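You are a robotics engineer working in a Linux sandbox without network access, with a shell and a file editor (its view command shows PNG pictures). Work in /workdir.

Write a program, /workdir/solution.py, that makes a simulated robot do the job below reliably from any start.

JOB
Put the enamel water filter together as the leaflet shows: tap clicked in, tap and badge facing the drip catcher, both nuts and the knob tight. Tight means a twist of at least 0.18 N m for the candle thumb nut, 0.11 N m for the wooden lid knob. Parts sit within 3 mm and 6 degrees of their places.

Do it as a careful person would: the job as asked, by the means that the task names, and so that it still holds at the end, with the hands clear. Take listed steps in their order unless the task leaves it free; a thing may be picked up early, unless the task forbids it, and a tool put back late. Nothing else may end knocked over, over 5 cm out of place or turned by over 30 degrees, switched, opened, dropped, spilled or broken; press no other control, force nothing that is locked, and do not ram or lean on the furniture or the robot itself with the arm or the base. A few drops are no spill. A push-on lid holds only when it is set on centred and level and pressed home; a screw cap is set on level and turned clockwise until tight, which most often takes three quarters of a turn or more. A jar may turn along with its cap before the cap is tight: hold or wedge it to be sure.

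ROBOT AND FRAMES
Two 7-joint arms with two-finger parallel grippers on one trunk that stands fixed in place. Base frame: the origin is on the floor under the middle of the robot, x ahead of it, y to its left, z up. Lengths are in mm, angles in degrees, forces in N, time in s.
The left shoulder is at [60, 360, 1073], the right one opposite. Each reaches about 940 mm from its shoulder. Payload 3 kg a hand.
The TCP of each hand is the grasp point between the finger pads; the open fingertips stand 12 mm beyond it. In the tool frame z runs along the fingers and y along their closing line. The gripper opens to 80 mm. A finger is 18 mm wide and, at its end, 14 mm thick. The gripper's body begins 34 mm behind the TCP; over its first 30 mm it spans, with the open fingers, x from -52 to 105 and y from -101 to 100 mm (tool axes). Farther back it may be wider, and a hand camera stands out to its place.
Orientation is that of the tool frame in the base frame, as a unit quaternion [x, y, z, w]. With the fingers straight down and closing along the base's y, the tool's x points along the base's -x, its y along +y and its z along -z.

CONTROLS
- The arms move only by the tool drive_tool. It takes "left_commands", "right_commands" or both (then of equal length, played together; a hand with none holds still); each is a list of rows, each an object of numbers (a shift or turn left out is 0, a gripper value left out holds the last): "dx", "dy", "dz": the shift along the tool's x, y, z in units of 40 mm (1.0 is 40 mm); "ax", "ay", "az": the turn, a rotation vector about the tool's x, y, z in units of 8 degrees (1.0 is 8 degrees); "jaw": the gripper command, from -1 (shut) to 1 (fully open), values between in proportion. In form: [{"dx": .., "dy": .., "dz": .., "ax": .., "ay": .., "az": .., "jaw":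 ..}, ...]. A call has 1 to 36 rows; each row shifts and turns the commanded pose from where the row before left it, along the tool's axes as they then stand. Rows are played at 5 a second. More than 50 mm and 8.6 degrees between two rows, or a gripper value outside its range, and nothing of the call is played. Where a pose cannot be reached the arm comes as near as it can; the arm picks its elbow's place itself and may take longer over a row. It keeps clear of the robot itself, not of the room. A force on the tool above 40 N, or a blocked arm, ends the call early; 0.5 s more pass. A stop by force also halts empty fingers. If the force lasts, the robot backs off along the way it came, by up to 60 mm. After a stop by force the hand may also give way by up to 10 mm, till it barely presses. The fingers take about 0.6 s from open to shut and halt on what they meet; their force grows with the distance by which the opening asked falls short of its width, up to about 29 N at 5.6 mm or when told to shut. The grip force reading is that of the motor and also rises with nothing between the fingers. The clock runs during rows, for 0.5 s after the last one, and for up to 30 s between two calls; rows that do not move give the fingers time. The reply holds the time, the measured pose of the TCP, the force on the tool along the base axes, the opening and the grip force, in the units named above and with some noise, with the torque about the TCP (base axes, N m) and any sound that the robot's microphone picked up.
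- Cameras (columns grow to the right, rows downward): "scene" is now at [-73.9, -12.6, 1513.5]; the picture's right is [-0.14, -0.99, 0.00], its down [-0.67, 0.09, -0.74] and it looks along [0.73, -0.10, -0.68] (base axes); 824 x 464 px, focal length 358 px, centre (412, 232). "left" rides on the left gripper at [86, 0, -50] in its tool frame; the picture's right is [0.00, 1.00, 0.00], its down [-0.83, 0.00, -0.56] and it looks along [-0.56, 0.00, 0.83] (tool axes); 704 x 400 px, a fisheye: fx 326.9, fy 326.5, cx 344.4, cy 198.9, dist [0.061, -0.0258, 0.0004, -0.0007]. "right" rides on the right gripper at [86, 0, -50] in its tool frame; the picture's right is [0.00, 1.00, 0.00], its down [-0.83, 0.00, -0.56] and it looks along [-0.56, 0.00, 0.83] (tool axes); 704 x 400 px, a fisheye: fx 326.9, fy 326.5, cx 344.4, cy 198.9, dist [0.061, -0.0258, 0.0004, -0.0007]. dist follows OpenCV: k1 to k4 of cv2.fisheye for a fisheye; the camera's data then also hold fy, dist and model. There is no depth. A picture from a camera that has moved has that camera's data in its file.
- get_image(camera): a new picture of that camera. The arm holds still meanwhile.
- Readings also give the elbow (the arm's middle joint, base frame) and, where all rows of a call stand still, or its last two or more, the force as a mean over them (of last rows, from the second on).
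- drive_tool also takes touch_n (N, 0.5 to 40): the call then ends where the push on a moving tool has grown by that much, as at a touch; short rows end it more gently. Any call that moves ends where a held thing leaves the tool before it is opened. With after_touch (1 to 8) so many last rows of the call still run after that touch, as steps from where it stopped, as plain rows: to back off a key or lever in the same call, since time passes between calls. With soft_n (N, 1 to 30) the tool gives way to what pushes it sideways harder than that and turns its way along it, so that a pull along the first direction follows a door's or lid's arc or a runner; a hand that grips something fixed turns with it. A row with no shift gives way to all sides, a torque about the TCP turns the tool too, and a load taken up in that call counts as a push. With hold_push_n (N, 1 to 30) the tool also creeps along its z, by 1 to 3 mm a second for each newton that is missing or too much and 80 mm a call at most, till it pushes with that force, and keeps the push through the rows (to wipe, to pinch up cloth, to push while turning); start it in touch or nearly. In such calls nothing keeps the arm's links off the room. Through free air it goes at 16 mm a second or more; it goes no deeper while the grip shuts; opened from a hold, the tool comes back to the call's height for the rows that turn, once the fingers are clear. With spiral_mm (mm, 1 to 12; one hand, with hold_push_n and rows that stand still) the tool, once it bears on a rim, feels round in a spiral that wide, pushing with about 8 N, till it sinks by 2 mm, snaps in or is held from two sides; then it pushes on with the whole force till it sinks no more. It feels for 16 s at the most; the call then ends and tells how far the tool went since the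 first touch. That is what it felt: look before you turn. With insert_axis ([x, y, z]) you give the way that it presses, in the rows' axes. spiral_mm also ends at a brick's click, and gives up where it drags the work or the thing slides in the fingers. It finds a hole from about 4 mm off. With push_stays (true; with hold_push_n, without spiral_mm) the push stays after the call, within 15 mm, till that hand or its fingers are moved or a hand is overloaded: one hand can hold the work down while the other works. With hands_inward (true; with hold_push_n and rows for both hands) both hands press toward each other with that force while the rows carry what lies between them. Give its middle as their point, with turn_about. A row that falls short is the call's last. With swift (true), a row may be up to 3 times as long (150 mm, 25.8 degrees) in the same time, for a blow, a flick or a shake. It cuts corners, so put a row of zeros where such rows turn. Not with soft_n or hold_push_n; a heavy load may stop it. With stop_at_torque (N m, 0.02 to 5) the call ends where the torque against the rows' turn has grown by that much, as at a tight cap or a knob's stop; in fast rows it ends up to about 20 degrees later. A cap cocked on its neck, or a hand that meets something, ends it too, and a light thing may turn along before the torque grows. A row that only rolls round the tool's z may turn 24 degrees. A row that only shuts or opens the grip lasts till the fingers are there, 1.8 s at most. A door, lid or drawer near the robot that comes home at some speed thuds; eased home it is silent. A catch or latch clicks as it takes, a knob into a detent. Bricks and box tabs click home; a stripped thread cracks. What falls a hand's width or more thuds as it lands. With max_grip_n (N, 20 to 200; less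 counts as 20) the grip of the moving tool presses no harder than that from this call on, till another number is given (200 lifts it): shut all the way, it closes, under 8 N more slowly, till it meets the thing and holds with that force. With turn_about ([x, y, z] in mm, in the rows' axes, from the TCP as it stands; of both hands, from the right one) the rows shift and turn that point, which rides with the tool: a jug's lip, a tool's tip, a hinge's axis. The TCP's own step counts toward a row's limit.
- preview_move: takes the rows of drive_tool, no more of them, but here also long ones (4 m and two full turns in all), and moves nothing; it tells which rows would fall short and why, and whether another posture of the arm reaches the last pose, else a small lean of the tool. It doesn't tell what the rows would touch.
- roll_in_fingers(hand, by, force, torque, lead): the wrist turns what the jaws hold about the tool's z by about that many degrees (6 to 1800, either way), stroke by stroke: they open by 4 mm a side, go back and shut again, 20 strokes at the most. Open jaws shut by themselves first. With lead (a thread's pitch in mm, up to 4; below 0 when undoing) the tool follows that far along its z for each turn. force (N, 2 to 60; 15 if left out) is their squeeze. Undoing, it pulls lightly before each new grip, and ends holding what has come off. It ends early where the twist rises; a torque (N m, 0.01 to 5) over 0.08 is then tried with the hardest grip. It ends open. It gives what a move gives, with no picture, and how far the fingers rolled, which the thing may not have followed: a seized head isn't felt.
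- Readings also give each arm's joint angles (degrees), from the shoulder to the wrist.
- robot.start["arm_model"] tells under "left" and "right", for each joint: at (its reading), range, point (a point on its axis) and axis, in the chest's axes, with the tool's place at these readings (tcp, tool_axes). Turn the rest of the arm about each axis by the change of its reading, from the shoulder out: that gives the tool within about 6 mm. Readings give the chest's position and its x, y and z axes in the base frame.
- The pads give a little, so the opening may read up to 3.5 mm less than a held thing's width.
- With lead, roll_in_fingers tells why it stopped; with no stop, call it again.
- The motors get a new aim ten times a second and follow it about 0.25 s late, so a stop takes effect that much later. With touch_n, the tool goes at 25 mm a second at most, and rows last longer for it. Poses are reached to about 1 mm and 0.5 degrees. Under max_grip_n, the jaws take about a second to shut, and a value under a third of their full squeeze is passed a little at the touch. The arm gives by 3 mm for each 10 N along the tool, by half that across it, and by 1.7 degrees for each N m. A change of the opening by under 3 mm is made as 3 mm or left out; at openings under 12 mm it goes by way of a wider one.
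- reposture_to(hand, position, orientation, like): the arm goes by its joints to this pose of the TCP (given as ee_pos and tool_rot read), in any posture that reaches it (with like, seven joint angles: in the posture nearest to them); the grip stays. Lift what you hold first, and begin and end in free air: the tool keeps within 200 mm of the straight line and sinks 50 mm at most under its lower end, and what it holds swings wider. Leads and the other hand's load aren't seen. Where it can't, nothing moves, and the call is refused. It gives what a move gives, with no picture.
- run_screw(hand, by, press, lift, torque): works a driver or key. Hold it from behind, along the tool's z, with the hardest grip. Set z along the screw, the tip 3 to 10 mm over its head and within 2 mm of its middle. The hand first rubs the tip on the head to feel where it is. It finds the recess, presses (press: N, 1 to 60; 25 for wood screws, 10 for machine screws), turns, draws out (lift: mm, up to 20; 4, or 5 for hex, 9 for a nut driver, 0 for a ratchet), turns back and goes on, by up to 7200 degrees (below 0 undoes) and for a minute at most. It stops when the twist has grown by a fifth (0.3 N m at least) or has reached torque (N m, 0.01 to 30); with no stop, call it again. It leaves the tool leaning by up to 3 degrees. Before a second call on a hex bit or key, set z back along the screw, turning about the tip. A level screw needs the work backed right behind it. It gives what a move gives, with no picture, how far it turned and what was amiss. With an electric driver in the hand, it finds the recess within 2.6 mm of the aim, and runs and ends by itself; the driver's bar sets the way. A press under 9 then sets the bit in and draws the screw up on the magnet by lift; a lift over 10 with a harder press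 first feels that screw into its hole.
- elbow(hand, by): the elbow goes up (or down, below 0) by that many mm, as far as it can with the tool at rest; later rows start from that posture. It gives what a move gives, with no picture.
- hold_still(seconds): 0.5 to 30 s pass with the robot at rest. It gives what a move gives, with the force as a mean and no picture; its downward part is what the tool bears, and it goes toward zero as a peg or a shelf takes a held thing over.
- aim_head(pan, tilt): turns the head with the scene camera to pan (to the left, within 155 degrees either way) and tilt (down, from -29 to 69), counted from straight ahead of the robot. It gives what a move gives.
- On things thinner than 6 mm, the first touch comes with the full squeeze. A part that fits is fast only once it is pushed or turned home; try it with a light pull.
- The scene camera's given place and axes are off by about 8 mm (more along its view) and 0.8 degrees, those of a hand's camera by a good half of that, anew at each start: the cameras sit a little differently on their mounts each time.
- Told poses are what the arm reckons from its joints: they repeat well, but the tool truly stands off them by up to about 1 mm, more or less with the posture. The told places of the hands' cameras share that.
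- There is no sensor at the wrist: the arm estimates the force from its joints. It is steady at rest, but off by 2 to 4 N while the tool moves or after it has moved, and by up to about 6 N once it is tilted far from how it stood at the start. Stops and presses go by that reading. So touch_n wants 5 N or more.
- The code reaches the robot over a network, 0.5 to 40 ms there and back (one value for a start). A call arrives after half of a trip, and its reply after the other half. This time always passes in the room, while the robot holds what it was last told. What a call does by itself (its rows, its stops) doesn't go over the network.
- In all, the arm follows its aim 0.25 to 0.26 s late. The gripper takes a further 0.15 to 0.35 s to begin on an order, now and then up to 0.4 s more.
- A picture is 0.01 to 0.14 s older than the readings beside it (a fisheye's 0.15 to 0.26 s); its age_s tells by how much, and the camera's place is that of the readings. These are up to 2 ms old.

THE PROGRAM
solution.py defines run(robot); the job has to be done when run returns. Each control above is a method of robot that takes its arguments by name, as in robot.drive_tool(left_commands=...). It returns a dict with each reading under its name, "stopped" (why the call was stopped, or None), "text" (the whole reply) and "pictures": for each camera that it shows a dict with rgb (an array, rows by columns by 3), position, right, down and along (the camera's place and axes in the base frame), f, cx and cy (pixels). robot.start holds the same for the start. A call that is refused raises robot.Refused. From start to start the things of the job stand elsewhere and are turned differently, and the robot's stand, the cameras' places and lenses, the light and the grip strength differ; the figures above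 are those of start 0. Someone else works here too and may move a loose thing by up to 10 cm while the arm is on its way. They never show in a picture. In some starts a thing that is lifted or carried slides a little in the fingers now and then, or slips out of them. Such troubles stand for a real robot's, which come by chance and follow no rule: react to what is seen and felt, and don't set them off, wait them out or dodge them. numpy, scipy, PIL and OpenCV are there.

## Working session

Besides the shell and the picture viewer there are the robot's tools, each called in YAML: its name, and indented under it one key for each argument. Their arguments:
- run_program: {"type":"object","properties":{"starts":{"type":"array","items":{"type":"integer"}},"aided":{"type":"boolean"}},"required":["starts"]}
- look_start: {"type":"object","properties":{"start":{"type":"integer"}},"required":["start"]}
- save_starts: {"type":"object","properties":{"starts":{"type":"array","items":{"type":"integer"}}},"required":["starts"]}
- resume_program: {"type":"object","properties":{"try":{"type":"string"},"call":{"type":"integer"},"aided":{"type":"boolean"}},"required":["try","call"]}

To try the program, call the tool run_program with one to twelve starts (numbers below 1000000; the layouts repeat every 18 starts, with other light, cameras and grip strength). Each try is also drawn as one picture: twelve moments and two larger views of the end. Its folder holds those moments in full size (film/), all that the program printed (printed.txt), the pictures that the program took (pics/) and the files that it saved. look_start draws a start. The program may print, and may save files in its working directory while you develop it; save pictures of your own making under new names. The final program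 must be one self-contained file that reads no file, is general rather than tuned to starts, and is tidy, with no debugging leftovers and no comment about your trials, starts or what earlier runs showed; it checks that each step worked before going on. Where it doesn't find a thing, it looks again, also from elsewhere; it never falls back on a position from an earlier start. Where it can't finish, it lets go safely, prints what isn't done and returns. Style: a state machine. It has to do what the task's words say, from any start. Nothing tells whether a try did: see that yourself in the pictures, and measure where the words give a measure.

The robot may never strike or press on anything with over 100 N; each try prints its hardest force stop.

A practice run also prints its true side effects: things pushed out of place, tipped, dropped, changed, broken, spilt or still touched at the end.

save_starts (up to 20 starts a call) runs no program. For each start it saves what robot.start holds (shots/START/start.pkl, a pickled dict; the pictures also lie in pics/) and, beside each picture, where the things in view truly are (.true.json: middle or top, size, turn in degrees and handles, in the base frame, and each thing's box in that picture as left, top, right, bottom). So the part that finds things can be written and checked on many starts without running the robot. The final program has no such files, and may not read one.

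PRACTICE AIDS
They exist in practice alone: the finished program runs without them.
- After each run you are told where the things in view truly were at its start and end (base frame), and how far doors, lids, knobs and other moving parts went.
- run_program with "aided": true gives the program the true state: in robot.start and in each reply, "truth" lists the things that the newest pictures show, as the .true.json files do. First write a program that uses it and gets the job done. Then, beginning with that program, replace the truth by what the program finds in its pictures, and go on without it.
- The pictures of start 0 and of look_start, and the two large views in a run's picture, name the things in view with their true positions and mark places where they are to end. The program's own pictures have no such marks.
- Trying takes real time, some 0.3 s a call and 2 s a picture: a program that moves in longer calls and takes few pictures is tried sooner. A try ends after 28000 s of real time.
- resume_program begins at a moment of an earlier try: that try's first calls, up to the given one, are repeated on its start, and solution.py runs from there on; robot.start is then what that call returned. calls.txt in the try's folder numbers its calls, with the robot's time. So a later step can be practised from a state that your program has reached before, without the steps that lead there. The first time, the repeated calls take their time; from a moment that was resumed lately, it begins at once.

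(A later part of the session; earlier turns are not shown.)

run_program:
  starts: [4007,4010]
  aided: true

```text
start 4007: the program ran to its end; ended at 833 s after 483 calls; force stops 0; side effects: none; picture: runs/081_start4007/film.png
truly, at the start (base frame, mm): oak filter stand middle [816.0, -42.0, 767.0], turned -96.0 degrees; drip catcher middle [648.0, 145.0, 741.0], turned -170.0 degrees; enamel tank middle [844.0, 239.0, 790.0], turned -81.0 degrees; enamel top chamber middle [849.0, -312.0, 790.0], turned -128.0 degrees; candle seal middle [590.0, 3.0, 735.0], turned 174.0 degrees; filter candle middle [669.0, -394.0, 766.0], turned 65.0 degrees; candle seal middle [625.0, -135.0, 735.0], turned 73.0 degrees; filter candle middle [729.0, -510.0, 766.0], turned 52.0 degrees; enamel lid middle [810.0, 511.0, 755.0], turned -9.0 degrees; push-in tap middle [603.0, 341.0, 772.0], turned -112.0 degrees; candle thumb nut middle [694.0, -284.0, 737.0], turned 0.0 degrees; candle thumb nut middle [592.0, -208.0, 737.0], turned -1.0 degrees; wooden lid knob middle [606.0, -293.0, 741.0], turned -63.0 degrees; tap rest middle [595.0, 344.0, 742.0], turned -112.0 degrees
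truly, at the end (base frame, mm): oak filter stand middle [669.0, -34.0, 767.0], turned -91.0 degrees; drip catcher middle [563.0, -32.0, 758.0], turned 90.0 degrees; enamel tank middle [844.0, 239.0, 790.0], turned -81.0 degrees; enamel top chamber middle [849.0, -312.0, 790.0], turned -128.0 degrees; candle seal middle [650.0, 246.0, 735.0], turned 113.0 degrees; filter candle middle [669.0, -394.0, 766.0], turned 65.0 degrees; candle seal middle [633.0, 462.0, 735.0], turned 102.0 degrees; filter candle middle [729.0, -510.0, 766.0], turned 52.0 degrees; enamel lid middle [810.0, 511.0, 755.0], turned -9.0 degrees; push-in tap middle [603.0, 341.0, 772.0], turned -112.0 degrees; candle thumb nut middle [694.0, -284.0, 737.0], turned 0.0 degrees; candle thumb nut middle [592.0, -208.0, 737.0], turned -1.0 degrees; wooden lid knob middle [606.0, -293.0, 741.0], turned -63.0 degrees; tap rest middle [595.0, 344.0, 742.0], turned -112.0 degrees; bean packet middle [728.0, 740.0, 750.0], turned -6.0 degrees
truly, parts that move: yellow mailer right inner wall turns from 90 (shut) to 0 (open) degrees: 0 at the start, 0 to 0 on the way, 0 at the end
141 place_catcher: the drip catcher has shifted in the fingers
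215 place_catcher: the drip catcher does not show in its place
392 place_catcher: no hand can take the drip catcher to its place
422 place_catcher: no hand can take the drip catcher to its place
452 place_catcher: no hand can take the drip catcher to its place
482 place_catcher: no hand can take the drip catcher to its place
483 Not done: tank, top chamber, lid, filter candle, filter candle, lid knob, thumb nut, thumb nut, candle seal, c

start 4010: the program ran to its end; ended at 705 s after 380 calls; force stops 0; side effects: none; picture: runs/081_start4010/film.png
truly, at the start (base frame, mm): oak filter stand middle [784.0, -18.0, 767.0], turned -85.0 degrees; drip catcher middle [626.0, 234.0, 741.0], turned 122.0 degrees; enamel tank middle [833.0, 204.0, 790.0], turned -88.0 degrees; enamel top chamber middle [794.0, -270.0, 790.0], turned -93.0 degrees; candle seal middle [648.0, -409.0, 735.0], turned 20.0 degrees; filter candle middle [651.0, -171.0, 766.0], turned -169.0 degrees; candle seal middle [550.0, -372.0, 735.0], turned -60.0 degrees; filter candle middle [790.0, -429.0, 766.0], turned 26.0 degrees; enamel lid middle [828.0, 454.0, 755.0], turned -140.0 degrees; push-in tap middle [640.0, 366.0, 772.0], turned -103.0 degrees; candle thumb nut middle [651.0, -336.0, 737.0], turned -140.0 degrees; candle thumb nut middle [670.0, -533.0, 737.0], turned -129.0 degrees; wooden lid knob middle [622.0, -246.0, 741.0], turned -127.0 degrees; tap rest middle [632.0, 368.0, 742.0], turned -103.0 degrees
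truly, at the end (base frame, mm): oak filter stand middle [665.0, -29.0, 767.0], turned -90.0 degrees; drip catcher middle [575.0, -28.0, 759.0], turned 90.0 degrees; enamel tank middle [833.0, 204.0, 790.0], turned -88.0 degrees; enamel top chamber middle [794.0, -270.0, 790.0], turned -93.0 degrees; candle seal middle [648.0, -409.0, 735.0], turned 20.0 degrees; filter candle middle [740.0, -510.0, 766.0], turned 176.0 degrees; candle seal middle [550.0, -372.0, 735.0], turned -60.0 degrees; filter candle middle [790.0, -429.0, 766.0], turned 26.0 degrees; enamel lid middle [828.0, 454.0, 755.0], turned -140.0 degrees; push-in tap middle [640.0, 366.0, 772.0], turned -103.0 degrees; candle thumb nut middle [651.0, -336.0, 737.0], turned -140.0 degrees; candle thumb nut middle [670.0, -533.0, 737.0], turned -129.0 degrees; wooden lid knob middle [622.0, -246.0, 741.0], turned -127.0 degrees; tap rest middle [632.0, 368.0, 742.0], turned -103.0 degrees; bean packet middle [728.0, 740.0, 750.0], turned -6.0 degrees
116 place_catcher: the drip catcher does not show in its place
178 place_catcher: the drip catcher does not show in its place
289 place_catcher: no hand can take the drip catcher to its place
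319 place_catcher: no hand can take the drip catcher to its place
349 place_catcher: no hand can take the drip catcher to its place
379 place_catcher: no hand can take the drip catcher to its place
380 Not done: tank, top chamber, lid, filter candle, filter candle, lid knob, thumb nut, thumb nut, candle seal, c
```

```bash
cd /workdir && for s in 4007 4010; do echo "--- $s"; sed -n '/== place_catcher/,$p' runs/081_start$s/log.txt | grep "BAD\|plan drip\|!!\|STOP\|heard\|lowered\|search drip\|stock m\|see drip\|hold drip\|confirm" | uniq -f3 | cut -c1-140 | head -34; done
```

```text
--- 4007
  97  195   plan drip catcher 16.1 right [619. 140. 755.] yaw -170 lean 20 -> [559.  -1. 772.] yaw 87 lean 21
 102  205     see drip catcher 97/112 [648.5 145.  730.4]  err [ 0.5 -0.   0.4] yaw -179.9
 106  213     see drip catcher 108/112 [648.1 144.8 730.2]  err [ 0.1 -0.2  0.2] yaw -179.9
 113  228 BAD 0
 115  229     hold drip catcher True 100/100 [ 0.3 -0.2  0.5] [-0.1 -0.1 -0.1] err [ 0.1 -0.3  0.6] yaw -179.9 tilt 8
 118  231     hold drip catcher True 96/100 [ 0.3 -0.2  0.5] [ 0.1 -0.3  0. ] err [ 0.2 -0.4  0.2] yaw -179.9 tilt 8
 120  237    lowered to 1.3 above [558.7  12.1 779.8] F [ 1.7 -0.2  2.2] open 49.1
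 126  245     see drip catcher 89/120 [560.2 -28.2 748.5] tilt 4.3 err [-0.8 -9.   0.4] yaw -180.0 tilt 5
 126  245    confirm drip catcher False
 126  245   plan drip catcher 15.6 right [561.  -0. 776.] yaw 85 lean 33 -> [559.  -1. 772.] yaw 82 lean 40
 130  251     see drip catcher 95/120 [560.3 -28.8 749.8] tilt 3.1 err [-0.4 -9.4  1.8] yaw -179.8 tilt 5
 139  267 BAD 1
 141  268     hold drip catcher False 20/98 [-0.6  0.  -0.1] [-0.2 -0.2  0.3] err [ 1.1 -8.5  2.9] yaw -178.0 tilt 3
 141  268 !! place_catcher: the drip catcher has shifted in the fingers
 145  278     hold drip catcher True 21/98 [-0.6  0.  -0.1] [-0.2 -0.2  0.3] err [7.8 2.6 1.9] yaw -177.9 tilt 11
 147  284    lowered to 5.1 above [619.6 140.  760.4] F [ 1.4 -0.7 -1. ] open 50.5
 151  289     see drip catcher 73/112 [648.1 146.6 729.7]  err [ 8.1  1.6 -0.3] yaw 179.9
 179  330   stock missing []
 179  330   plan drip catcher 14.3 right [611. 141. 755.] yaw -172 lean 20 -> [559.  -1. 772.] yaw 87 lean 21
 184  348     see drip catcher 97/112 [640.7 145.3 730.5]  err [0.7 0.3 0.5] yaw -179.9
 188  356     see drip catcher 101/112 [640.5 145.  730.4]  err [ 0.5 -0.   0.4] yaw -179.9
 193  368 BAD 2
 195  369     hold drip catcher True 98/100 [ 0.4 -0.2 -0.6] [ 0.  -0.5  0.2] err [0.6 0.  0.2] yaw 179.8 tilt 9
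 201  374     hold drip catcher True 98/100 [ 0.3 -0.3 -0.7] [ 0.2 -0.5  0.2] err [-0.1  0.6  0.7] yaw -179.6 tilt 9
 207  379     hold drip catcher True 97/100 [ 0.4 -0.1 -0.5] [ 0.1 -0.4  0.2] err [ 0.4 -0.3  0.3] yaw -179.6 tilt 8
 209  387    lowered to -0.1 above [546.5 -30.3 778.5] F [0.6 0.1 0.9] open 49.6
 215  396     see drip catcher 43/119 [562.4 -32.7 740.9] tilt 11.1 err [  1.6  26.3 -10.3] yaw 154.1
 215  396 !! place_catcher: the drip catcher does not show in its place
 247  438     see drip catcher 156/463 [562.8 -35.  740.5] tilt 9.6 err [  1.6  23.4 -10.6] yaw 153.9
 247  438     search drip catcher True  14 [560.  -57.3 751.4] tilt 0.6 err [ 0.  -0.2  0.4] yaw 179.9
 247  438   stock missing []
 247  438   plan drip catcher 9.1 right [548. -30. 776.] yaw 114 lean 11 -> [559.  -2. 772.] yaw 89 lean 20
 252  463     see drip catcher 118/120 [560.  -57.3 751.7] tilt 0.4 err [-0.1 -0.3  0.7] yaw 179.8
 261  479 BAD 3
--- 4010
  47  103   plan drip catcher 16.5 left [610. 260. 755.] yaw -58 lean 20 -> [556.   2. 772.] yaw -91 lean 21
  51  109     see drip catcher 99/120 [626.4 234.4 730.2]  err [0.4 0.4 0.2] yaw -179.6
  55  117     see drip catcher 94/112 [626.4 234.6 730.3]  err [0.4 0.6 0.3] yaw -179.7
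  61  127 BAD 0
  63  128     hold drip catcher True 51/93 [ 0.5  0.1 -0.4] [ 0.1 -1.6 -0.3] err [0.5 0.3 1.6] yaw -179.4 tilt 8
  69  133     hold drip catcher True 53/91 [ 0.4  0.  -0.1] [ 0.4 -1.  -0.2] err [ 0.2 -0.2  1. ] yaw 179.5 tilt 8
  75  138     hold drip catcher True 57/91 [ 0.2  0.1 -0.2] [ 0.2 -1.1 -0.2] err [ 0.2 -0.2  0.9] yaw 179.5 tilt 8
  78  145    lowered to 0.6 above [556.5  12.8 779. ] F [ 1.1 -0.5  2.1] open 49.1
  84  155     see drip catcher 85/120 [559.  -25.2 749.4] tilt 1.9 err [ 0.2 -8.5  1.3] yaw 178.8 tilt 5
  84  155    confirm drip catcher False
  84  155   plan drip catcher 15.0 right [559.   4. 775.] yaw 87 lean 35 -> [557.   1. 772.] yaw 84 lean 40
  90  165     see drip catcher 90/120 [558.5 -26.5 749.8] tilt 2.8 err [-0.1 -9.9  1.8] yaw 179.6 tilt 5
  99  180 BAD 1
 101  181     hold drip catcher True 18/98 [-0.3 -0.   0.5] [ 0.  -0.1 -0. ] err [ 1.7 -9.7  2.2] yaw -178.3 tilt 4
 106  185     hold drip catcher True 27/98 [-0.3 -0.   0.5] [ 0.  -0.1 -0. ] err [ 0.9 -9.2  3. ] yaw -179.3 tilt 3
 111  194    lowered to -0.7 above [547.1   0.9 779. ] F [-0.2 -3.9  8.1] open 49.4
 116  202     see drip catcher 44/120 [554.8 -25.8 743. ] tilt 4.5 err [ 6.1 -6.2 -8. ] yaw 178.4
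 116  202 !! place_catcher: the drip catcher does not show in its place
 148  244     see drip catcher 196/452 [556.1 -28.1 741.7] tilt 8.5 err [ 6.7 -8.9 -9.5] yaw -171.6
 148  244     search drip catcher True  7 [548.2 -18.2 746.2] tilt 7.0 err [ 0.5  0.5 -4.9] yaw -179.7
 148  244   stock missing []
 148  244   plan drip catcher 9.8 left [549.   9. 774.] yaw -91 lean 12 -> [556.   1. 772.] yaw -89 lean 20
 154  267     see drip catcher 119/120 [548.6 -19.2 751.4] tilt 0.5 err [0.7 0.7 0.4] yaw 179.6
 163  283 BAD 2
 165  284     hold drip catcher True 12/65 [-0.   0.   0.1] [0.  0.1 0.2] err [1.5 1.4 0.1] yaw -179.0 tilt 4
 168  286     hold drip catcher True 31/65 [-0.2 -0.3  0.5] [1.9 1.2 0.8] err [ 1.  1. -0.] yaw -179.1 tilt 4
 173  296    lowered to -3.6 above [543.8 -28.4 776.3] F [-0.2 -0.6  1. ] open 50.5
 178  303     see drip catcher 39/120 [560.5 -29.7 741.4] tilt 6.0 err [ 2.1 28.4 -9.7] yaw 155.5
 178  303 !! place_catcher: the drip catcher does not show in its place
 208  343     see drip catcher 151/449 [559.5 -33.2 740.3] tilt 7.1 err [  1.9  25.1 -10.8] yaw 154.6
 208  343     search drip catcher True  14 [558.  -56.7 750.8] tilt 0.4 err [ 0.   0.3 -0.2] yaw 179.7
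 208  343   stock missing []
 208  343   plan drip catcher 9.2 left [546. -29. 776.] yaw -65 lean 12 -> [556.   0. 772.] yaw -89 lean 20
 214  369     see drip catcher 112/120 [558.1 -55.6 751.7] tilt 0.3 err [0.1 1.4 0.7] yaw 180.0
```

```bash
cd /workdir && ls && wc -l src/*.py && diff -r src src_bak_078 | head -150
```

```text
__pycache__
an.sh
dev
final_a.py
final_b.py
lay.py
lg.sh
mk.sh
pics
res.sh
runs
shots
solution.py
src
src_bak_047
src_bak_051
src_bak_056
src_bak_061
src_bak_063
src_bak_069
src_bak_074
src_bak_078
start0
   107 src/a_geom.py
   317 src/b_view.py
   339 src/c_parts.py
   264 src/d_find.py
   169 src/e_arm.py
   203 src/f_plan.py
   310 src/g_work.py
   473 src/h_job.py
  2182 total
diff -r src/c_parts.py src_bak_078/c_parts.py
81,84c81,83
<     holds its edges and solids its bulk. grips are tool poses on it, to which the jaws come at gape and
<     where they read width. held holds the edges that show from a grip, fitted those that show in its
<     place, mark those that tell its yaw there, and seat those by which the next part is aimed. play is
<     how far it may slide and swing in the fingers.
---
>     holds its edges and solids its bulk. grips are tool poses on it and width is what the jaws read
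>     there. mark holds the edges that tell its yaw on the stand, held those that show from a grip, and seat
>     those by which the next part is aimed. play is how far it may slide and swing in the fingers.
87,88c86,87
<     def __init__(self, name, shape, solids, patches=(), yaws=(0,), grips=(), width=0.0, gape=None,
<                  held=None, fitted=None, mark=None, seat=None, play=(0.6, 0.3, 3, 1, 1, 0.3)):
---
>     def __init__(self, name, shape, solids, patches=(), yaws=(0,), grips=(), width=0.0,
>                  mark=None, held=None, seat=None, play=(0.6, 0.3, 3, 1, 1, 0.3)):
90,91c89,90
<         self.yaws, self.grips, self.width, self.play = yaws, grips, width, play
<         self.held, self.fitted, self.mark, self.seat = held or shape, fitted or shape, mark, seat or shape
---
>         self.yaws, self.grips, self.width = yaws, grips, width
>         self.mark, self.held, self.seat, self.play = mark, held or shape, seat or shape, play
96c95
<         self.gape = gape or min(width + 26, 70)
---
>         self.gape = min(width + 26, 70)
222,228c221,225
<     def outline(channel):
<         shape = Shape(*[(Y * y + Z, 23, 20) for y in (-21, 0, 21)])
<         corners = np.array([[21, 41, 22], [-21, 41, 22], [-21, -41, 22], [21, -41, 22]])
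<         for a, b, outward in zip(corners, np.roll(corners, -1, 0), (Y, -X, -Y, X)):
<             shape.mark(a, b, Z, outward, LIGHT, step=5)
<         return shape.box([-24.8, -44.8, 0], [24.8, 44.8, 21.8], channel, 2.8)
< 
---
>     shape = Shape(*[(Y * y + Z, 23, 20) for y in (-21, 0, 21)])
>     shape.box([-24.8, -44.8, 0], [24.8, 44.8, 21.8], DARK, 2.8)
>     corners = np.array([[21, 41, 22], [-21, 41, 22], [-21, -41, 22], [21, -41, 22]])
>     for a, b, outward in zip(corners, np.roll(corners, -1, 0), (Y, -X, -Y, X)):
>         shape.mark(a, b, Z, outward, LIGHT, step=5)
231,232c228,229
<     return Kind("drip catcher", outline(DARK), [Block([-25, -45, 0], [25, 45, 22])], patches, range(0, 180, 15),
<                 grips=grips, width=49.2, gape=60, fitted=outline(OFF_WOOD))
---
>     return Kind("drip catcher", shape, [Block([-25, -45, 0], [25, 45, 22])], patches, range(0, 180, 15),
>                 grips=grips, width=49.2)
diff -r src/d_find.py src_bak_078/d_find.py
155,156c155,156
<         shape, spread = part.kind.fitted, (3, 3, 2, 2, 2, 0 if part.kind.round else 3)
<         fits = [self.sight(part, views, shape, spread)]
---
>         spread = (3, 3, 2, 2, 2, 0 if part.kind.round else 3)
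>         fits = [self.sight(part, views, spread=spread)]
160c160
<             fits += [self.sight(part, views, shape, spread, start) for start in (level, *starts)]
---
>             fits += [self.sight(part, views, spread=spread, start=start) for start in (level, *starts)]
diff -r src/g_work.py src_bak_078/g_work.py
141c141
<         """Shuts the fingers on a part, which squares it to them, and lifts it; a pot that slides far is set back."""
---
>         """Shuts the fingers on a part and lifts it; a pot that slides far down in them is set back."""
151,152d150
<         up = hold.R[:, 2]
<         hold = Pose(0 * Z, turn(unit(np.cross(Y, up)), np.degrees(np.arcsin(up @ Y)))) @ hold
diff -r src/h_job.py src_bak_078/h_job.py
83c83
<         if not catcher.on_table or (there and self.planner.can_take(catcher)):
---
>         if catcher.placed or (there and self.planner.can_take(catcher)):
149,152c149
<         """Sets the catcher into the frame, near edge first, which keeps the hand off the seat.
< 
<         For the same reason, one that lies askew on the stand is taken with the hand slanted.
<         """
---
>         """Sets the catcher into the frame, near edge first, which keeps the hand off the seat."""
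157,159c154,155
<         slanted = [Pose(grip.p, turn(Y, slant) @ grip.R) for grip in CATCHER.grips for slant in (12, -12, 17, -17)]
<         self.set_on(catcher, places, 50, 34, None if catcher.on_table else slanted)
<         self.confirm(catcher, self.view_filter(self.scene.stand, 130, 70), 4.5)
---
>         self.set_on(catcher, places, 50, 34)
>         self.confirm(catcher, self.view_filter(self.scene.stand, 130, 70))
```

```bash
cd /workdir && cat src/h_job.py
```

```text
# ---------------------------------------------------------------- the job

# A thread ends at top in its base's frame and takes its part travel mm above the part's place.
# The fingers hold the part at grip over its foot. It counts as tight after two twists (N m) above firm
# or one above sure; both lie above the twist that is asked for by more than the reading's noise.
Thread = collections.namedtuple("Thread", "top travel grip firm sure")
THREADS = {NUT: Thread(84.0, 7.4, 18.5, 0.22, 0.29), KNOB: Thread(51.0, 3.7, 19.0, 0.17, 0.23)}
PITCH, LONG_STROKE, SHORT_STROKE, LAST_STROKE = 1.25, 280.0, 13.0, 9.0
# A tap that slides in the fingers sinks (mm) and lets its stem droop (degrees) in about this proportion.
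SAG = np.array([0, 0, -2.2, 0, 3.5, 0])
# The drip catcher, tipped about its near edge.
TIPPED = Pose([-25, 0, 0], turn(Y, -8)) @ Pose([25, 0, 0])


class Job(Worker):
    """The state machine: each state does a piece of its step, checks it and gives the next state."""

    def __init__(self, robot):
        super().__init__(robot)
        self.troubles = (Setback, robot.Refused)
        self.target, self.tight, self.turned = None, set(), collections.Counter()

    def run(self):
        state, visits, setbacks = self.take_stock, collections.Counter(), collections.Counter()
        while state:
            name = state.__name__
            visits[name] += 1
            try:
                state = state()
            except self.troubles as trouble:
                print(f"{name}: {trouble}")
                setbacks[name] += 1
                state = self.recover
            if setbacks[name] > 5 or visits[name] > 30:
                state = self.give_up()

    def take_stock(self):
        """Finds the loose parts. One that is hidden now but was seen before is sought from close by in its turn."""
        for shift in ([0, 0, 0], [-40, -70, 30], [30, 60, -20]):
            if not self.scene.take_stock(self.survey(shift)):
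                break
        unseen = [part.kind.name for part in self.scene.parts if not part.pose]
        if unseen:
            raise Setback("cannot find the " + ", ".join(unseen))
        if self.scene.tank.placed:
            self.measure_filter()
        return self.stand_up

    def stand_up(self):
        """Takes a fallen part with the hand leaning along it and rolls it a quarter turn toward upright.

        One that is awkward to take is first laid down where that can be done.
        """
        part = next((each for each in self.scene.parts if each.kind in RIGHTED), None)
        if not part:
            return self.place_stand
        stand, (kind, degrees) = self.scene.stand.pose, RIGHTED[part.kind]
        before, after = X * part.kind.height / 2, X * kind.height / 2
        rolled = Pose(before, turn(Y, -degrees)) @ Pose(after)
        frame = Pose(-after, turn(Y, 90)) @ Pose(-before)

        def choose(start=None):
            goals = [(cost, pose @ rolled) for cost, pose in self.planner.spots(part, stand, self.arms)]
            return self.planner.transfer(part, goals, TABLE + 70, start=start)

        if part.kind.round:
            part.pose = min(spins(part.pose), key=lambda pose: (choose(pose) or [np.inf])[0])
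        plan = self.fetch(part, choose)
        if plan:
            plan.arm.hold = plan.arm.first_hold = plan.arm.hold @ frame
            part.kind, part.source = kind, plan.goal @ frame
            self.put_on_table(plan.arm, part.source)
        elif not self.relay(part, stand, choose):
            raise Setback(f"no hand can take the fallen {kind.name}")
        return self.stand_up

    def place_stand(self):
        """Draws the stand, by the inside of its frame, to where both hands reach over it."""
        stand, catcher = self.scene.stand, self.scene.catcher
        there = self.target and stand.pose.distance_to(self.target) < 12
        if not catcher.on_table or (there and self.planner.can_take(catcher)):
            return self.place_catcher
        target = self.target = self.planner.stand_target()
        if stand.pose.distance_to(target) < 6:
            return self.place_catcher
        blocking = self.planner.in_way(target)
        if blocking:
            if not any(self.relay(part, target) for part in blocking if part.kind not in (TAP, REST)):
                self.planner.immovable.update(blocking)
                raise Setback("there is no room for the stand")
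            return self.place_stand
        plan = self.planner.transfer(stand, [(0, target)], TABLE + HOVER)
        if not plan:
            raise Setback("no hand reaches the stand")
        if self.reach_for(stand, plan):
            arm = plan.arm
            arm.jaws(80)
            if not 60 < arm.opening < 74:
                raise Setback("the fingers are not in the stand's frame")
            drawn = arm.move(target @ plan.grip, speed=SLOW)
            stand.pose = Pose.level(at_height((arm.pose @ plan.grip.inverse()).p, TABLE), target.yaw)
            arm.jaws(STAND.gape)
            arm.way_out = arm.aim.shifted(Z * 90)
            if not drawn:
                raise Setback("the stand has caught on something")
            self.back_off(arm)
            self.locate(stand, arm)
        return self.place_stand

    def confirm(self, part, view, within=3.0):
        """Checks in a picture that a part sits in its place; if not, it counts as loose again."""
        scene = self.scene
        if part.base is scene.stand:
            scene.follow(scene.stand, [view])
        found = scene.sight_on_base(part, [view])
        if not found.good:
            part.set(part.pose, False)
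            raise Setback(f"the {part.kind.name} does not show in its place")
        off = found.pose.p - part.goal.p
        sits = bool(flat(off) < within and abs(off[2]) < 3.5 and found.pose.tilt < ASKEW)
        part.set(Pose.level(found.pose.p - Z * off[2], found.pose.yaw) if sits else found.pose, sits)
        return sits

    def put(self, arm, part, place, near):
        """Aligns the load from near mm above its place and lowers it there."""
        for nudge in (0 * Z, *heading(np.array([180, 0, 270, 90, 45, 225, 135, 315])) * 1.6):
            target = self.align(arm, part.base, place, near).shifted(nudge)
            arm.settle(target.shifted(Z * near))
            if self.lower(arm, target, 5 if place.p[2] < part.place.p[2] + 7.5 else 0) < 3.5:
                return
            self.go(arm, target.shifted(Z * near), speed=CREEP)
        raise Setback(f"the {part.kind.name} does not go down into its place")

    def set_on(self, part, places, hover, near, grips=None):
        """Carries a part over its base, sets it down in one of the places and lets go of it.

        The check that follows also tells about a part that has left the fingers early.
        """
        arm, place = self.bring(part, places, hover, grips)
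        with contextlib.suppress(Slip):
            self.put(arm, part, place, near - place.p[2])
        self.let_go(arm, part, part.goal @ Pose.level(0 * Z, place.yaw), True)
        arm.way_out = arm.aim.shifted(Z * max(hover - place.p[2], 45))
        self.back_off(arm)

    def place_catcher(self):
        """Sets the catcher into the frame, near edge first, which keeps the hand off the seat.

        For the same reason, one that lies askew on the stand is taken with the hand slanted.
        """
        catcher = self.scene.catcher
        if catcher.placed:
            return self.place_tank
        places = [(0, catcher.place @ TIPPED @ Pose.level(0 * Z, yaw)) for yaw in (0, 180)]
        slanted = [Pose(grip.p, turn(Y, slant) @ grip.R) for grip in CATCHER.grips for slant in (12, -12, 17, -17)]
        self.set_on(catcher, places, 50, 34, None if catcher.on_table else slanted)
        self.confirm(catcher, self.view_filter(self.scene.stand, 130, 70), 4.5)
        return self.place_catcher

    def facing(self, pot):
        """By how many degrees the pot's mark is turned away from the catcher."""
        return wrap(pot.pose.yaw - self.scene.stand.pose.yaw)

    def place_pot(self, pot, wanted, within):
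        """Sets a pot on its base or turns it there; tells whether it already sat as wanted."""
        if pot.placed and abs(self.facing(pot) - wanted) < 2.5:
            return True
        base = pot.base
        aim = self.scene.stand.pose.yaw + wanted - base.pose.yaw
        places = [(0 if miss == 0 else 8 + abs(miss) / 30, pot.place @ Pose.level(0 * Z, aim + miss))
                  for miss in (0, 30, -30, 60, -60, 90, -90, 135, -135, 180)]
        hover = base.kind.height + 14
        sighted = [grip for grip in pot.kind.grips if grip(CAMERA_ON_TOOL)[2] > POT_HEIGHT]
        self.set_on(pot, places, hover, hover - 3, sighted)
        views = [self.view_filter(pot, yaw=yaw * self.busy.sign) for yaw in (-25, 15)]
        if self.confirm(pot, views[-1], within) and not self.scene.find_yaw(pot, views):
            print(f"the mark of the {pot.kind.name} is not on the near side")
        return False

    def place_tank(self):
        if self.scene.tap.placed or self.place_pot(self.scene.tank, 1.0, 2.5):
            return self.fit_tap
        return self.place_tank

    def hold_tank(self, helper, arm, pose):
        """Takes the tank by its far rim, clear of the other arm at that pose."""
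        tank, theirs = self.scene.tank, arm.body(pose, arm.opening)

        def apart(grip):
            ours = helper.body(tank.pose @ grip, TANK.gape)
            gaps = np.linalg.norm(ours[:, None, :3] - theirs[:, :3], axis=-1) - ours[:, 3:] - theirs[:, 3]
            return gaps.min() > 25

        grips = [grip for grip in TANK.grips if 10 < helper.sign * azimuth(grip.p) < 50 and apart(grip)]
        plan = self.planner.transfer(tank, [(0, tank.pose)], tank.pose.p[2], grips, [helper])
        if not plan or not self.reach_for(tank, plan):
            raise Setback("the second hand cannot hold the tank")
        helper.jaws(0)
        if not helper.grips(TANK):
            raise Setback("the fingers did not close on the tank")

    def aim_tap(self, arm):
        """Looks at the socket past the held tap; gives the tool's pose with the tap in it."""
        scene = self.scene
        tank, screens = scene.tank.pose, scene.screens(scene.tank)
        for shift in ([-5, 50, 45], [-5, -50, 45], [-20, 30, 20]):
            self.go(arm, arm.way_out, arm.way_out.shifted(np.multiply(shift, [1, arm.sign, 1])), speed=SLOW)
            view = self.look(arm)
            socket = max((fit(TANK.mark, tank.shifted(Y * y), [view], (0.5, 2, 2, 0, 0, 0), (10, 5, 3, 2), screens)
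                          for y in (0, -5, 5)), key=lambda found: found.merit)
            if socket.hits >= 15 and socket.support > 0.45:
                return socket.pose @ scene.tap.place @ arm.hold.inverse()
        raise Setback("the tap's socket is not where it was seen last")

    def push_home(self, arm, target, along):
        """Pushes in small steps till the tap snaps in, then eases off; tells whether it has.

        A touch far short of the target is one on the socket's face, and is not pushed on.
        """
        arm.settle(target.shifted(-along * 22))
        arm.rest()
        free, arm.sounds = arm.force @ along, ""
        arm.move(target.shifted(along * 4), speed=FEEL, touch_n=8)
        for _ in range(20):
            force = free - arm.force @ along
            if "snap" in arm.sounds or force > (26 if (target.p - arm.pose.p) @ along < 9 else 10):
                break
            arm.move(arm.aim.shifted(along * 1.2), speed=FEEL)
        for _ in range(20):
            if free - arm.force @ along < 5:
                break
            arm.move(arm.aim.shifted(-along * 1.0), speed=FEEL)
        return "snap" in arm.sounds

    def fit_tap(self):
        scene = self.scene
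        tap, tank = scene.tap, scene.tank
        if tap.placed:
            return self.place_chamber
        arm, _ = self.bring(tap, [(0, tap.place.shifted(-X * 36))], 0)
        helper, along = self.other(arm), tank.pose.R[:, 0]
        self.hold_tank(helper, arm, tap.goal @ arm.hold.inverse())
        for sag, aside in ((0, 0), (1, 0), (2, 0), (3, 0), (-0.7, 0), (0, 3), (0, -3)):
            arm.hold = arm.first_hold.nudged(sag * SAG, arm.first_hold @ Pose(TAP.grips[0].p))
            target = self.aim_tap(arm).shifted(Y * aside)
            self.go(arm, target.shifted(-along * 36), speed=SLOW)
            if self.push_home(arm, target, along):
                break
        else:
            raise Setback("the tap does not click in")
        self.let_go(arm, tap, tap.goal, True)
        arm.way_out = arm.aim @ Pose(-Z * 70)
        self.back_off(arm)
        helper.jaws(TANK.gape)
        self.back_off(helper)
        if "pop" in arm.sounds:
            raise Setback("the tap has come out again")
        view = self.view_filter(tank, arm=arm)
        self.confirm(tank, view, 4)
        if view.share(WOOD, tap.pose([[x, 0, 44] for x in range(-14, 5)])) > 0.5:
            tap.set(Pose.level(at_height(tap.pose.p, TABLE)), False)
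            raise Setback("the tap does not show in its socket")
        return self.place_tank

    def place_chamber(self):
        if self.scene.seals[0].placed or self.place_pot(self.scene.chamber, 1.5, 3.5):
            return self.place_seals
        return self.place_chamber

    def thread_on(self, part, heights):
        """Lets a part down a rod of the chamber to one of these heights; gives a view of the result."""
        places = [((z - heights[0]) / 4, pose) for z in heights for pose in spins(Pose(at_height(part.place.p, z)))]
        self.set_on(part, places, POT_HEIGHT + 12, ROD_TOP + 7)
        return self.view_filter(part.base, 20, 60)

    def place_seals(self):
        for seal in pair_off(self.scene.seals):
            if not seal.placed:
                view = self.thread_on(seal, (83, 91))
                if view.share(RED, seal.pose(10 * heading(np.arange(0, 360, 10)) + Z * SEAL.height)) < 0.45:
                    seal.set(seal.pose, False)
                    raise Setback("the candle seal is not round its rod")
        return self.place_candles

    def place_candles(self):
        for candle in pair_off(self.scene.candles):
            if not candle.placed and not self.confirm(candle, self.thread_on(candle, (24, 32)), 4):
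                raise Setback("the filter candle is not down on its seal")
        return self.fit_nuts

    def engage(self, arm, part, place):
        """Brings a nut or knob down to where its thread takes."""
        near = THREADS[part.kind].top + 7 - place.p[2]
        for _ in range(3):
            target = self.align(arm, part.base, place, near)
            arm.settle(target.shifted(Z * near))
            self.lower(arm, target, 3)
            for search in ({}, {"spiral_mm": 2}, {"spiral_mm": 4}):
                arm.press([{}] * 5, 8, **search)
                self.check_hold(arm, self.look(arm))
                above = part.pose.p[2] - part.base.pose(place.p)[2]
                if above < -4.5 and part.kind is NUT:
                    part.kind = UPTURNED_NUT
                    raise Setback("the thumb nut slides over the thread, as one does that is upside down")
                if above < 3:
                    return
            self.go(arm, target.shifted(Z * near), speed=CREEP)
        raise Setback(f"the {part.kind.name} does not find its thread")

    def stroke(self, arm, part, degrees, push):
        """Turns a part clockwise, pushing down so that what lies below does not turn along.

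        Gives the twist that it held against at the end, which is what goes when the fingers open.
        """
        kind, thread = part.kind, THREADS[part.kind]
        rise = max(thread.travel - PITCH * self.turned[part] / 360, 0)
        point = at_height(part.pose.p, part.goal.p[2] + rise + thread.grip)
        roll = arm.roll(arm.pose)
        if roll - degrees < -LONG_STROKE / 2:
            roll = max(degrees - LONG_STROKE / 2, 100)
        grip = hand(point, arm.mid_yaw(point) + roll)
        self.go(arm, grip)
        arm.settle(grip)
        arm.jaws(0)
        if not arm.grips(kind):
            part.set(part.pose, self.turned[part] > 0)
            raise Setback(f"the fingers did not close on the {kind.name}")
        count = int(max(degrees / 20, 4))
        rows = [{}] * 4 + [{"az": degrees / count / 8}] * count + [{}] * 4
        arm.press(rows, push, **({"stop_at_torque": 0.4} if degrees > SHORT_STROKE else {}))
        self.turned[part] += roll - arm.roll(arm.pose)
        held = arm.torque[2]
        arm.jaws(kind.width + 10)
        twist = held - arm.torque[2]
        arm.move(arm.pose)
        return twist

    def screw_down(self, arm, part):
        """Runs a part down its thread in long strokes, then tightens it in short ones.

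        The twist comes and goes as the fingers slip over the ribs, so every high reading counts.
        Once the part bears, the push eases, which leaves the fingers more friction for the twist.
        """
        thread = THREADS[part.kind]
        run = (thread.travel - 0.3) / PITCH * 360
        for _ in range(12):
            free = run - self.turned[part]
            if free < 2 * SHORT_STROKE or self.stroke(arm, part, min(free, LONG_STROKE), 6) > thread.firm:
                break
        twist = bearing = proof = 0
        for _ in range(70):
            degrees = LAST_STROKE if twist > 0.12 else SHORT_STROKE
            twist = self.stroke(arm, part, degrees, float(np.clip(17 - bearing, 6, 13)))
            bearing += twist > 0.12 or bearing > 1
            proof += int(twist > thread.firm) + int(twist > thread.sure)
            if proof >= 2:
                return
        raise Setback(f"the {part.kind.name} does not get tight")

    def screw_on(self, part, hover):
        """Carries a nut or knob over its thread, at hover mm above its base's origin, and screws it tight."""
        kind, arm = part.kind, self.busy
        if part.placed:
            arm = min(self.arms, key=lambda each: each.strain(hand(part.pose.p, each.mid_yaw(part.pose.p))))
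            arm.jaws(kind.width + 10)
            self.travel(arm, hand(part.pose.p + Z * 55, arm.mid_yaw(part.pose.p)))
            self.locate(part.base, arm)
            arm.way_out = arm.aim
        else:
            places = [(0, pose) for pose in spins(part.place.shifted(Z * THREADS[kind].travel))]
            arm, place = self.bring(part, places, hover, [grip for grip in kind.grips if grip.R[2, 2] < -0.999])
            with contextlib.suppress(Slip):
                self.engage(arm, part, place)
            self.let_go(arm, part, Pose(at_height(part.pose.p, part.goal.p[2])), True)
            arm.move(arm.pose)
        self.screw_down(arm, part)
        arm.way_out = arm.aim.shifted(Z * 45)
        self.back_off(arm)
        self.tight.add(part)

    def fit_nuts(self):
        for nut in pair_off(self.scene.nuts):
            if nut not in self.tight:
                self.measure_filter()
                self.screw_on(nut, CANDLE.height + 34)
        return self.square_up

    def turn_back(self, pot, handle):
        """Turns a pot in its seat, by its own rim or by the tap, till it is centred and faces the catcher."""
        off, axis = at_height(self.scene.tank.goal.p - pot.pose.p, 0), Pose(pot.pose.p)
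        step = np.r_[off, -self.facing(pot) * Z]
        plan = self.planner.transfer(handle, [(0, handle.pose.nudged(step, axis))], handle.pose.p[2] + HOVER)
        if not plan:
            raise Setback(f"no hand can turn the {pot.kind.name}")
        if self.reach_for(handle, plan):
            arm = plan.arm
            arm.jaws(0)
            if arm.grips(handle.kind):
                way = [arm.aim.nudged(share * step, axis) for share in (0, 0.25, 0.5, 0.75, 1)]
                self.go(arm, *[pose.shifted(Z * 1.5 * (handle is pot)) for pose in way], way[-1], speed=CREEP)
                arm.settle(way[-1])
                pot.pose = pot.pose.nudged(step, axis)
            arm.jaws(handle.kind.gape)
            arm.way_out = arm.aim.shifted(Z * HOVER)
            self.back_off(arm)

    def square_up(self):
        """Checks by the tap and the badge that no pot has turned along, and turns back one that has."""
        scene = self.scene
        tank, chamber = scene.tank, scene.chamber
        for tries_left in (4, 3, 2, 1, 0):
            if not self.measure_filter():
                raise Setback("the tap and the badge do not show")
            askew = abs(self.facing(chamber)) > 2.5 or (flat(chamber.pose.p - tank.goal.p) > 2.2 and tries_left > 2)
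            if tries_left and abs(self.facing(tank)) > 3.2:
                self.turn_back(tank, scene.tap)
            elif tries_left and askew and not scene.lid.placed:
                self.turn_back(chamber, chamber)
            else:
                return self.finish if scene.knob in self.tight else self.place_lid

    def place_lid(self):
        lid = self.scene.lid
        if lid.placed:
            return self.fit_knob
        self.set_on(lid, [(0, pose) for pose in spins(lid.place)], POT_HEIGHT + 14, POT_HEIGHT + 11)
        self.confirm(lid, self.view_filter(lid, 60, 35), 3.5)
        return self.place_lid

    def fit_knob(self):
        self.screw_on(self.scene.knob, LID.height + 10)
        return self.square_up

    def finish(self):
        for arm in self.arms:
            self.park(arm)
        askew = [pot.kind.name for pot in (self.scene.tank, self.scene.chamber) if abs(self.facing(pot)) > 6]
        print(f"Not done: the {askew[0]} is askew." if askew else "The water filter is put together.")

    def clear_hands(self):
        """Gets both hands out of the work and puts down what they hold."""
        for arm in sorted(self.arms, key=lambda arm: not arm.load):
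            if arm.way_out:
                if not arm.load:
                    arm.jaws(STAND.gape if arm.opening > 60 else arm.opening + 20)
                arm.aim = arm.pose
                self.back_off(arm)
        for arm in self.arms:
            if arm.load:
                self.discard(arm)

    def recover(self):
        self.clear_hands()
        return self.take_stock

    def give_up(self):
        with contextlib.suppress(*self.troubles):
            self.clear_hands()
        for arm in self.arms:
            with contextlib.suppress(*self.troubles):
                if arm.load:
                    self.leave(arm)
                self.park(arm)
        screwed = (NUT, KNOB)
        left = [part.kind.name for part in self.scene.parts
                if part.base and not (part in self.tight if part.kind in screwed else part.placed)]
        print("Not done: " + ", ".join(left))


def run(robot):
    Job(robot).run()
```

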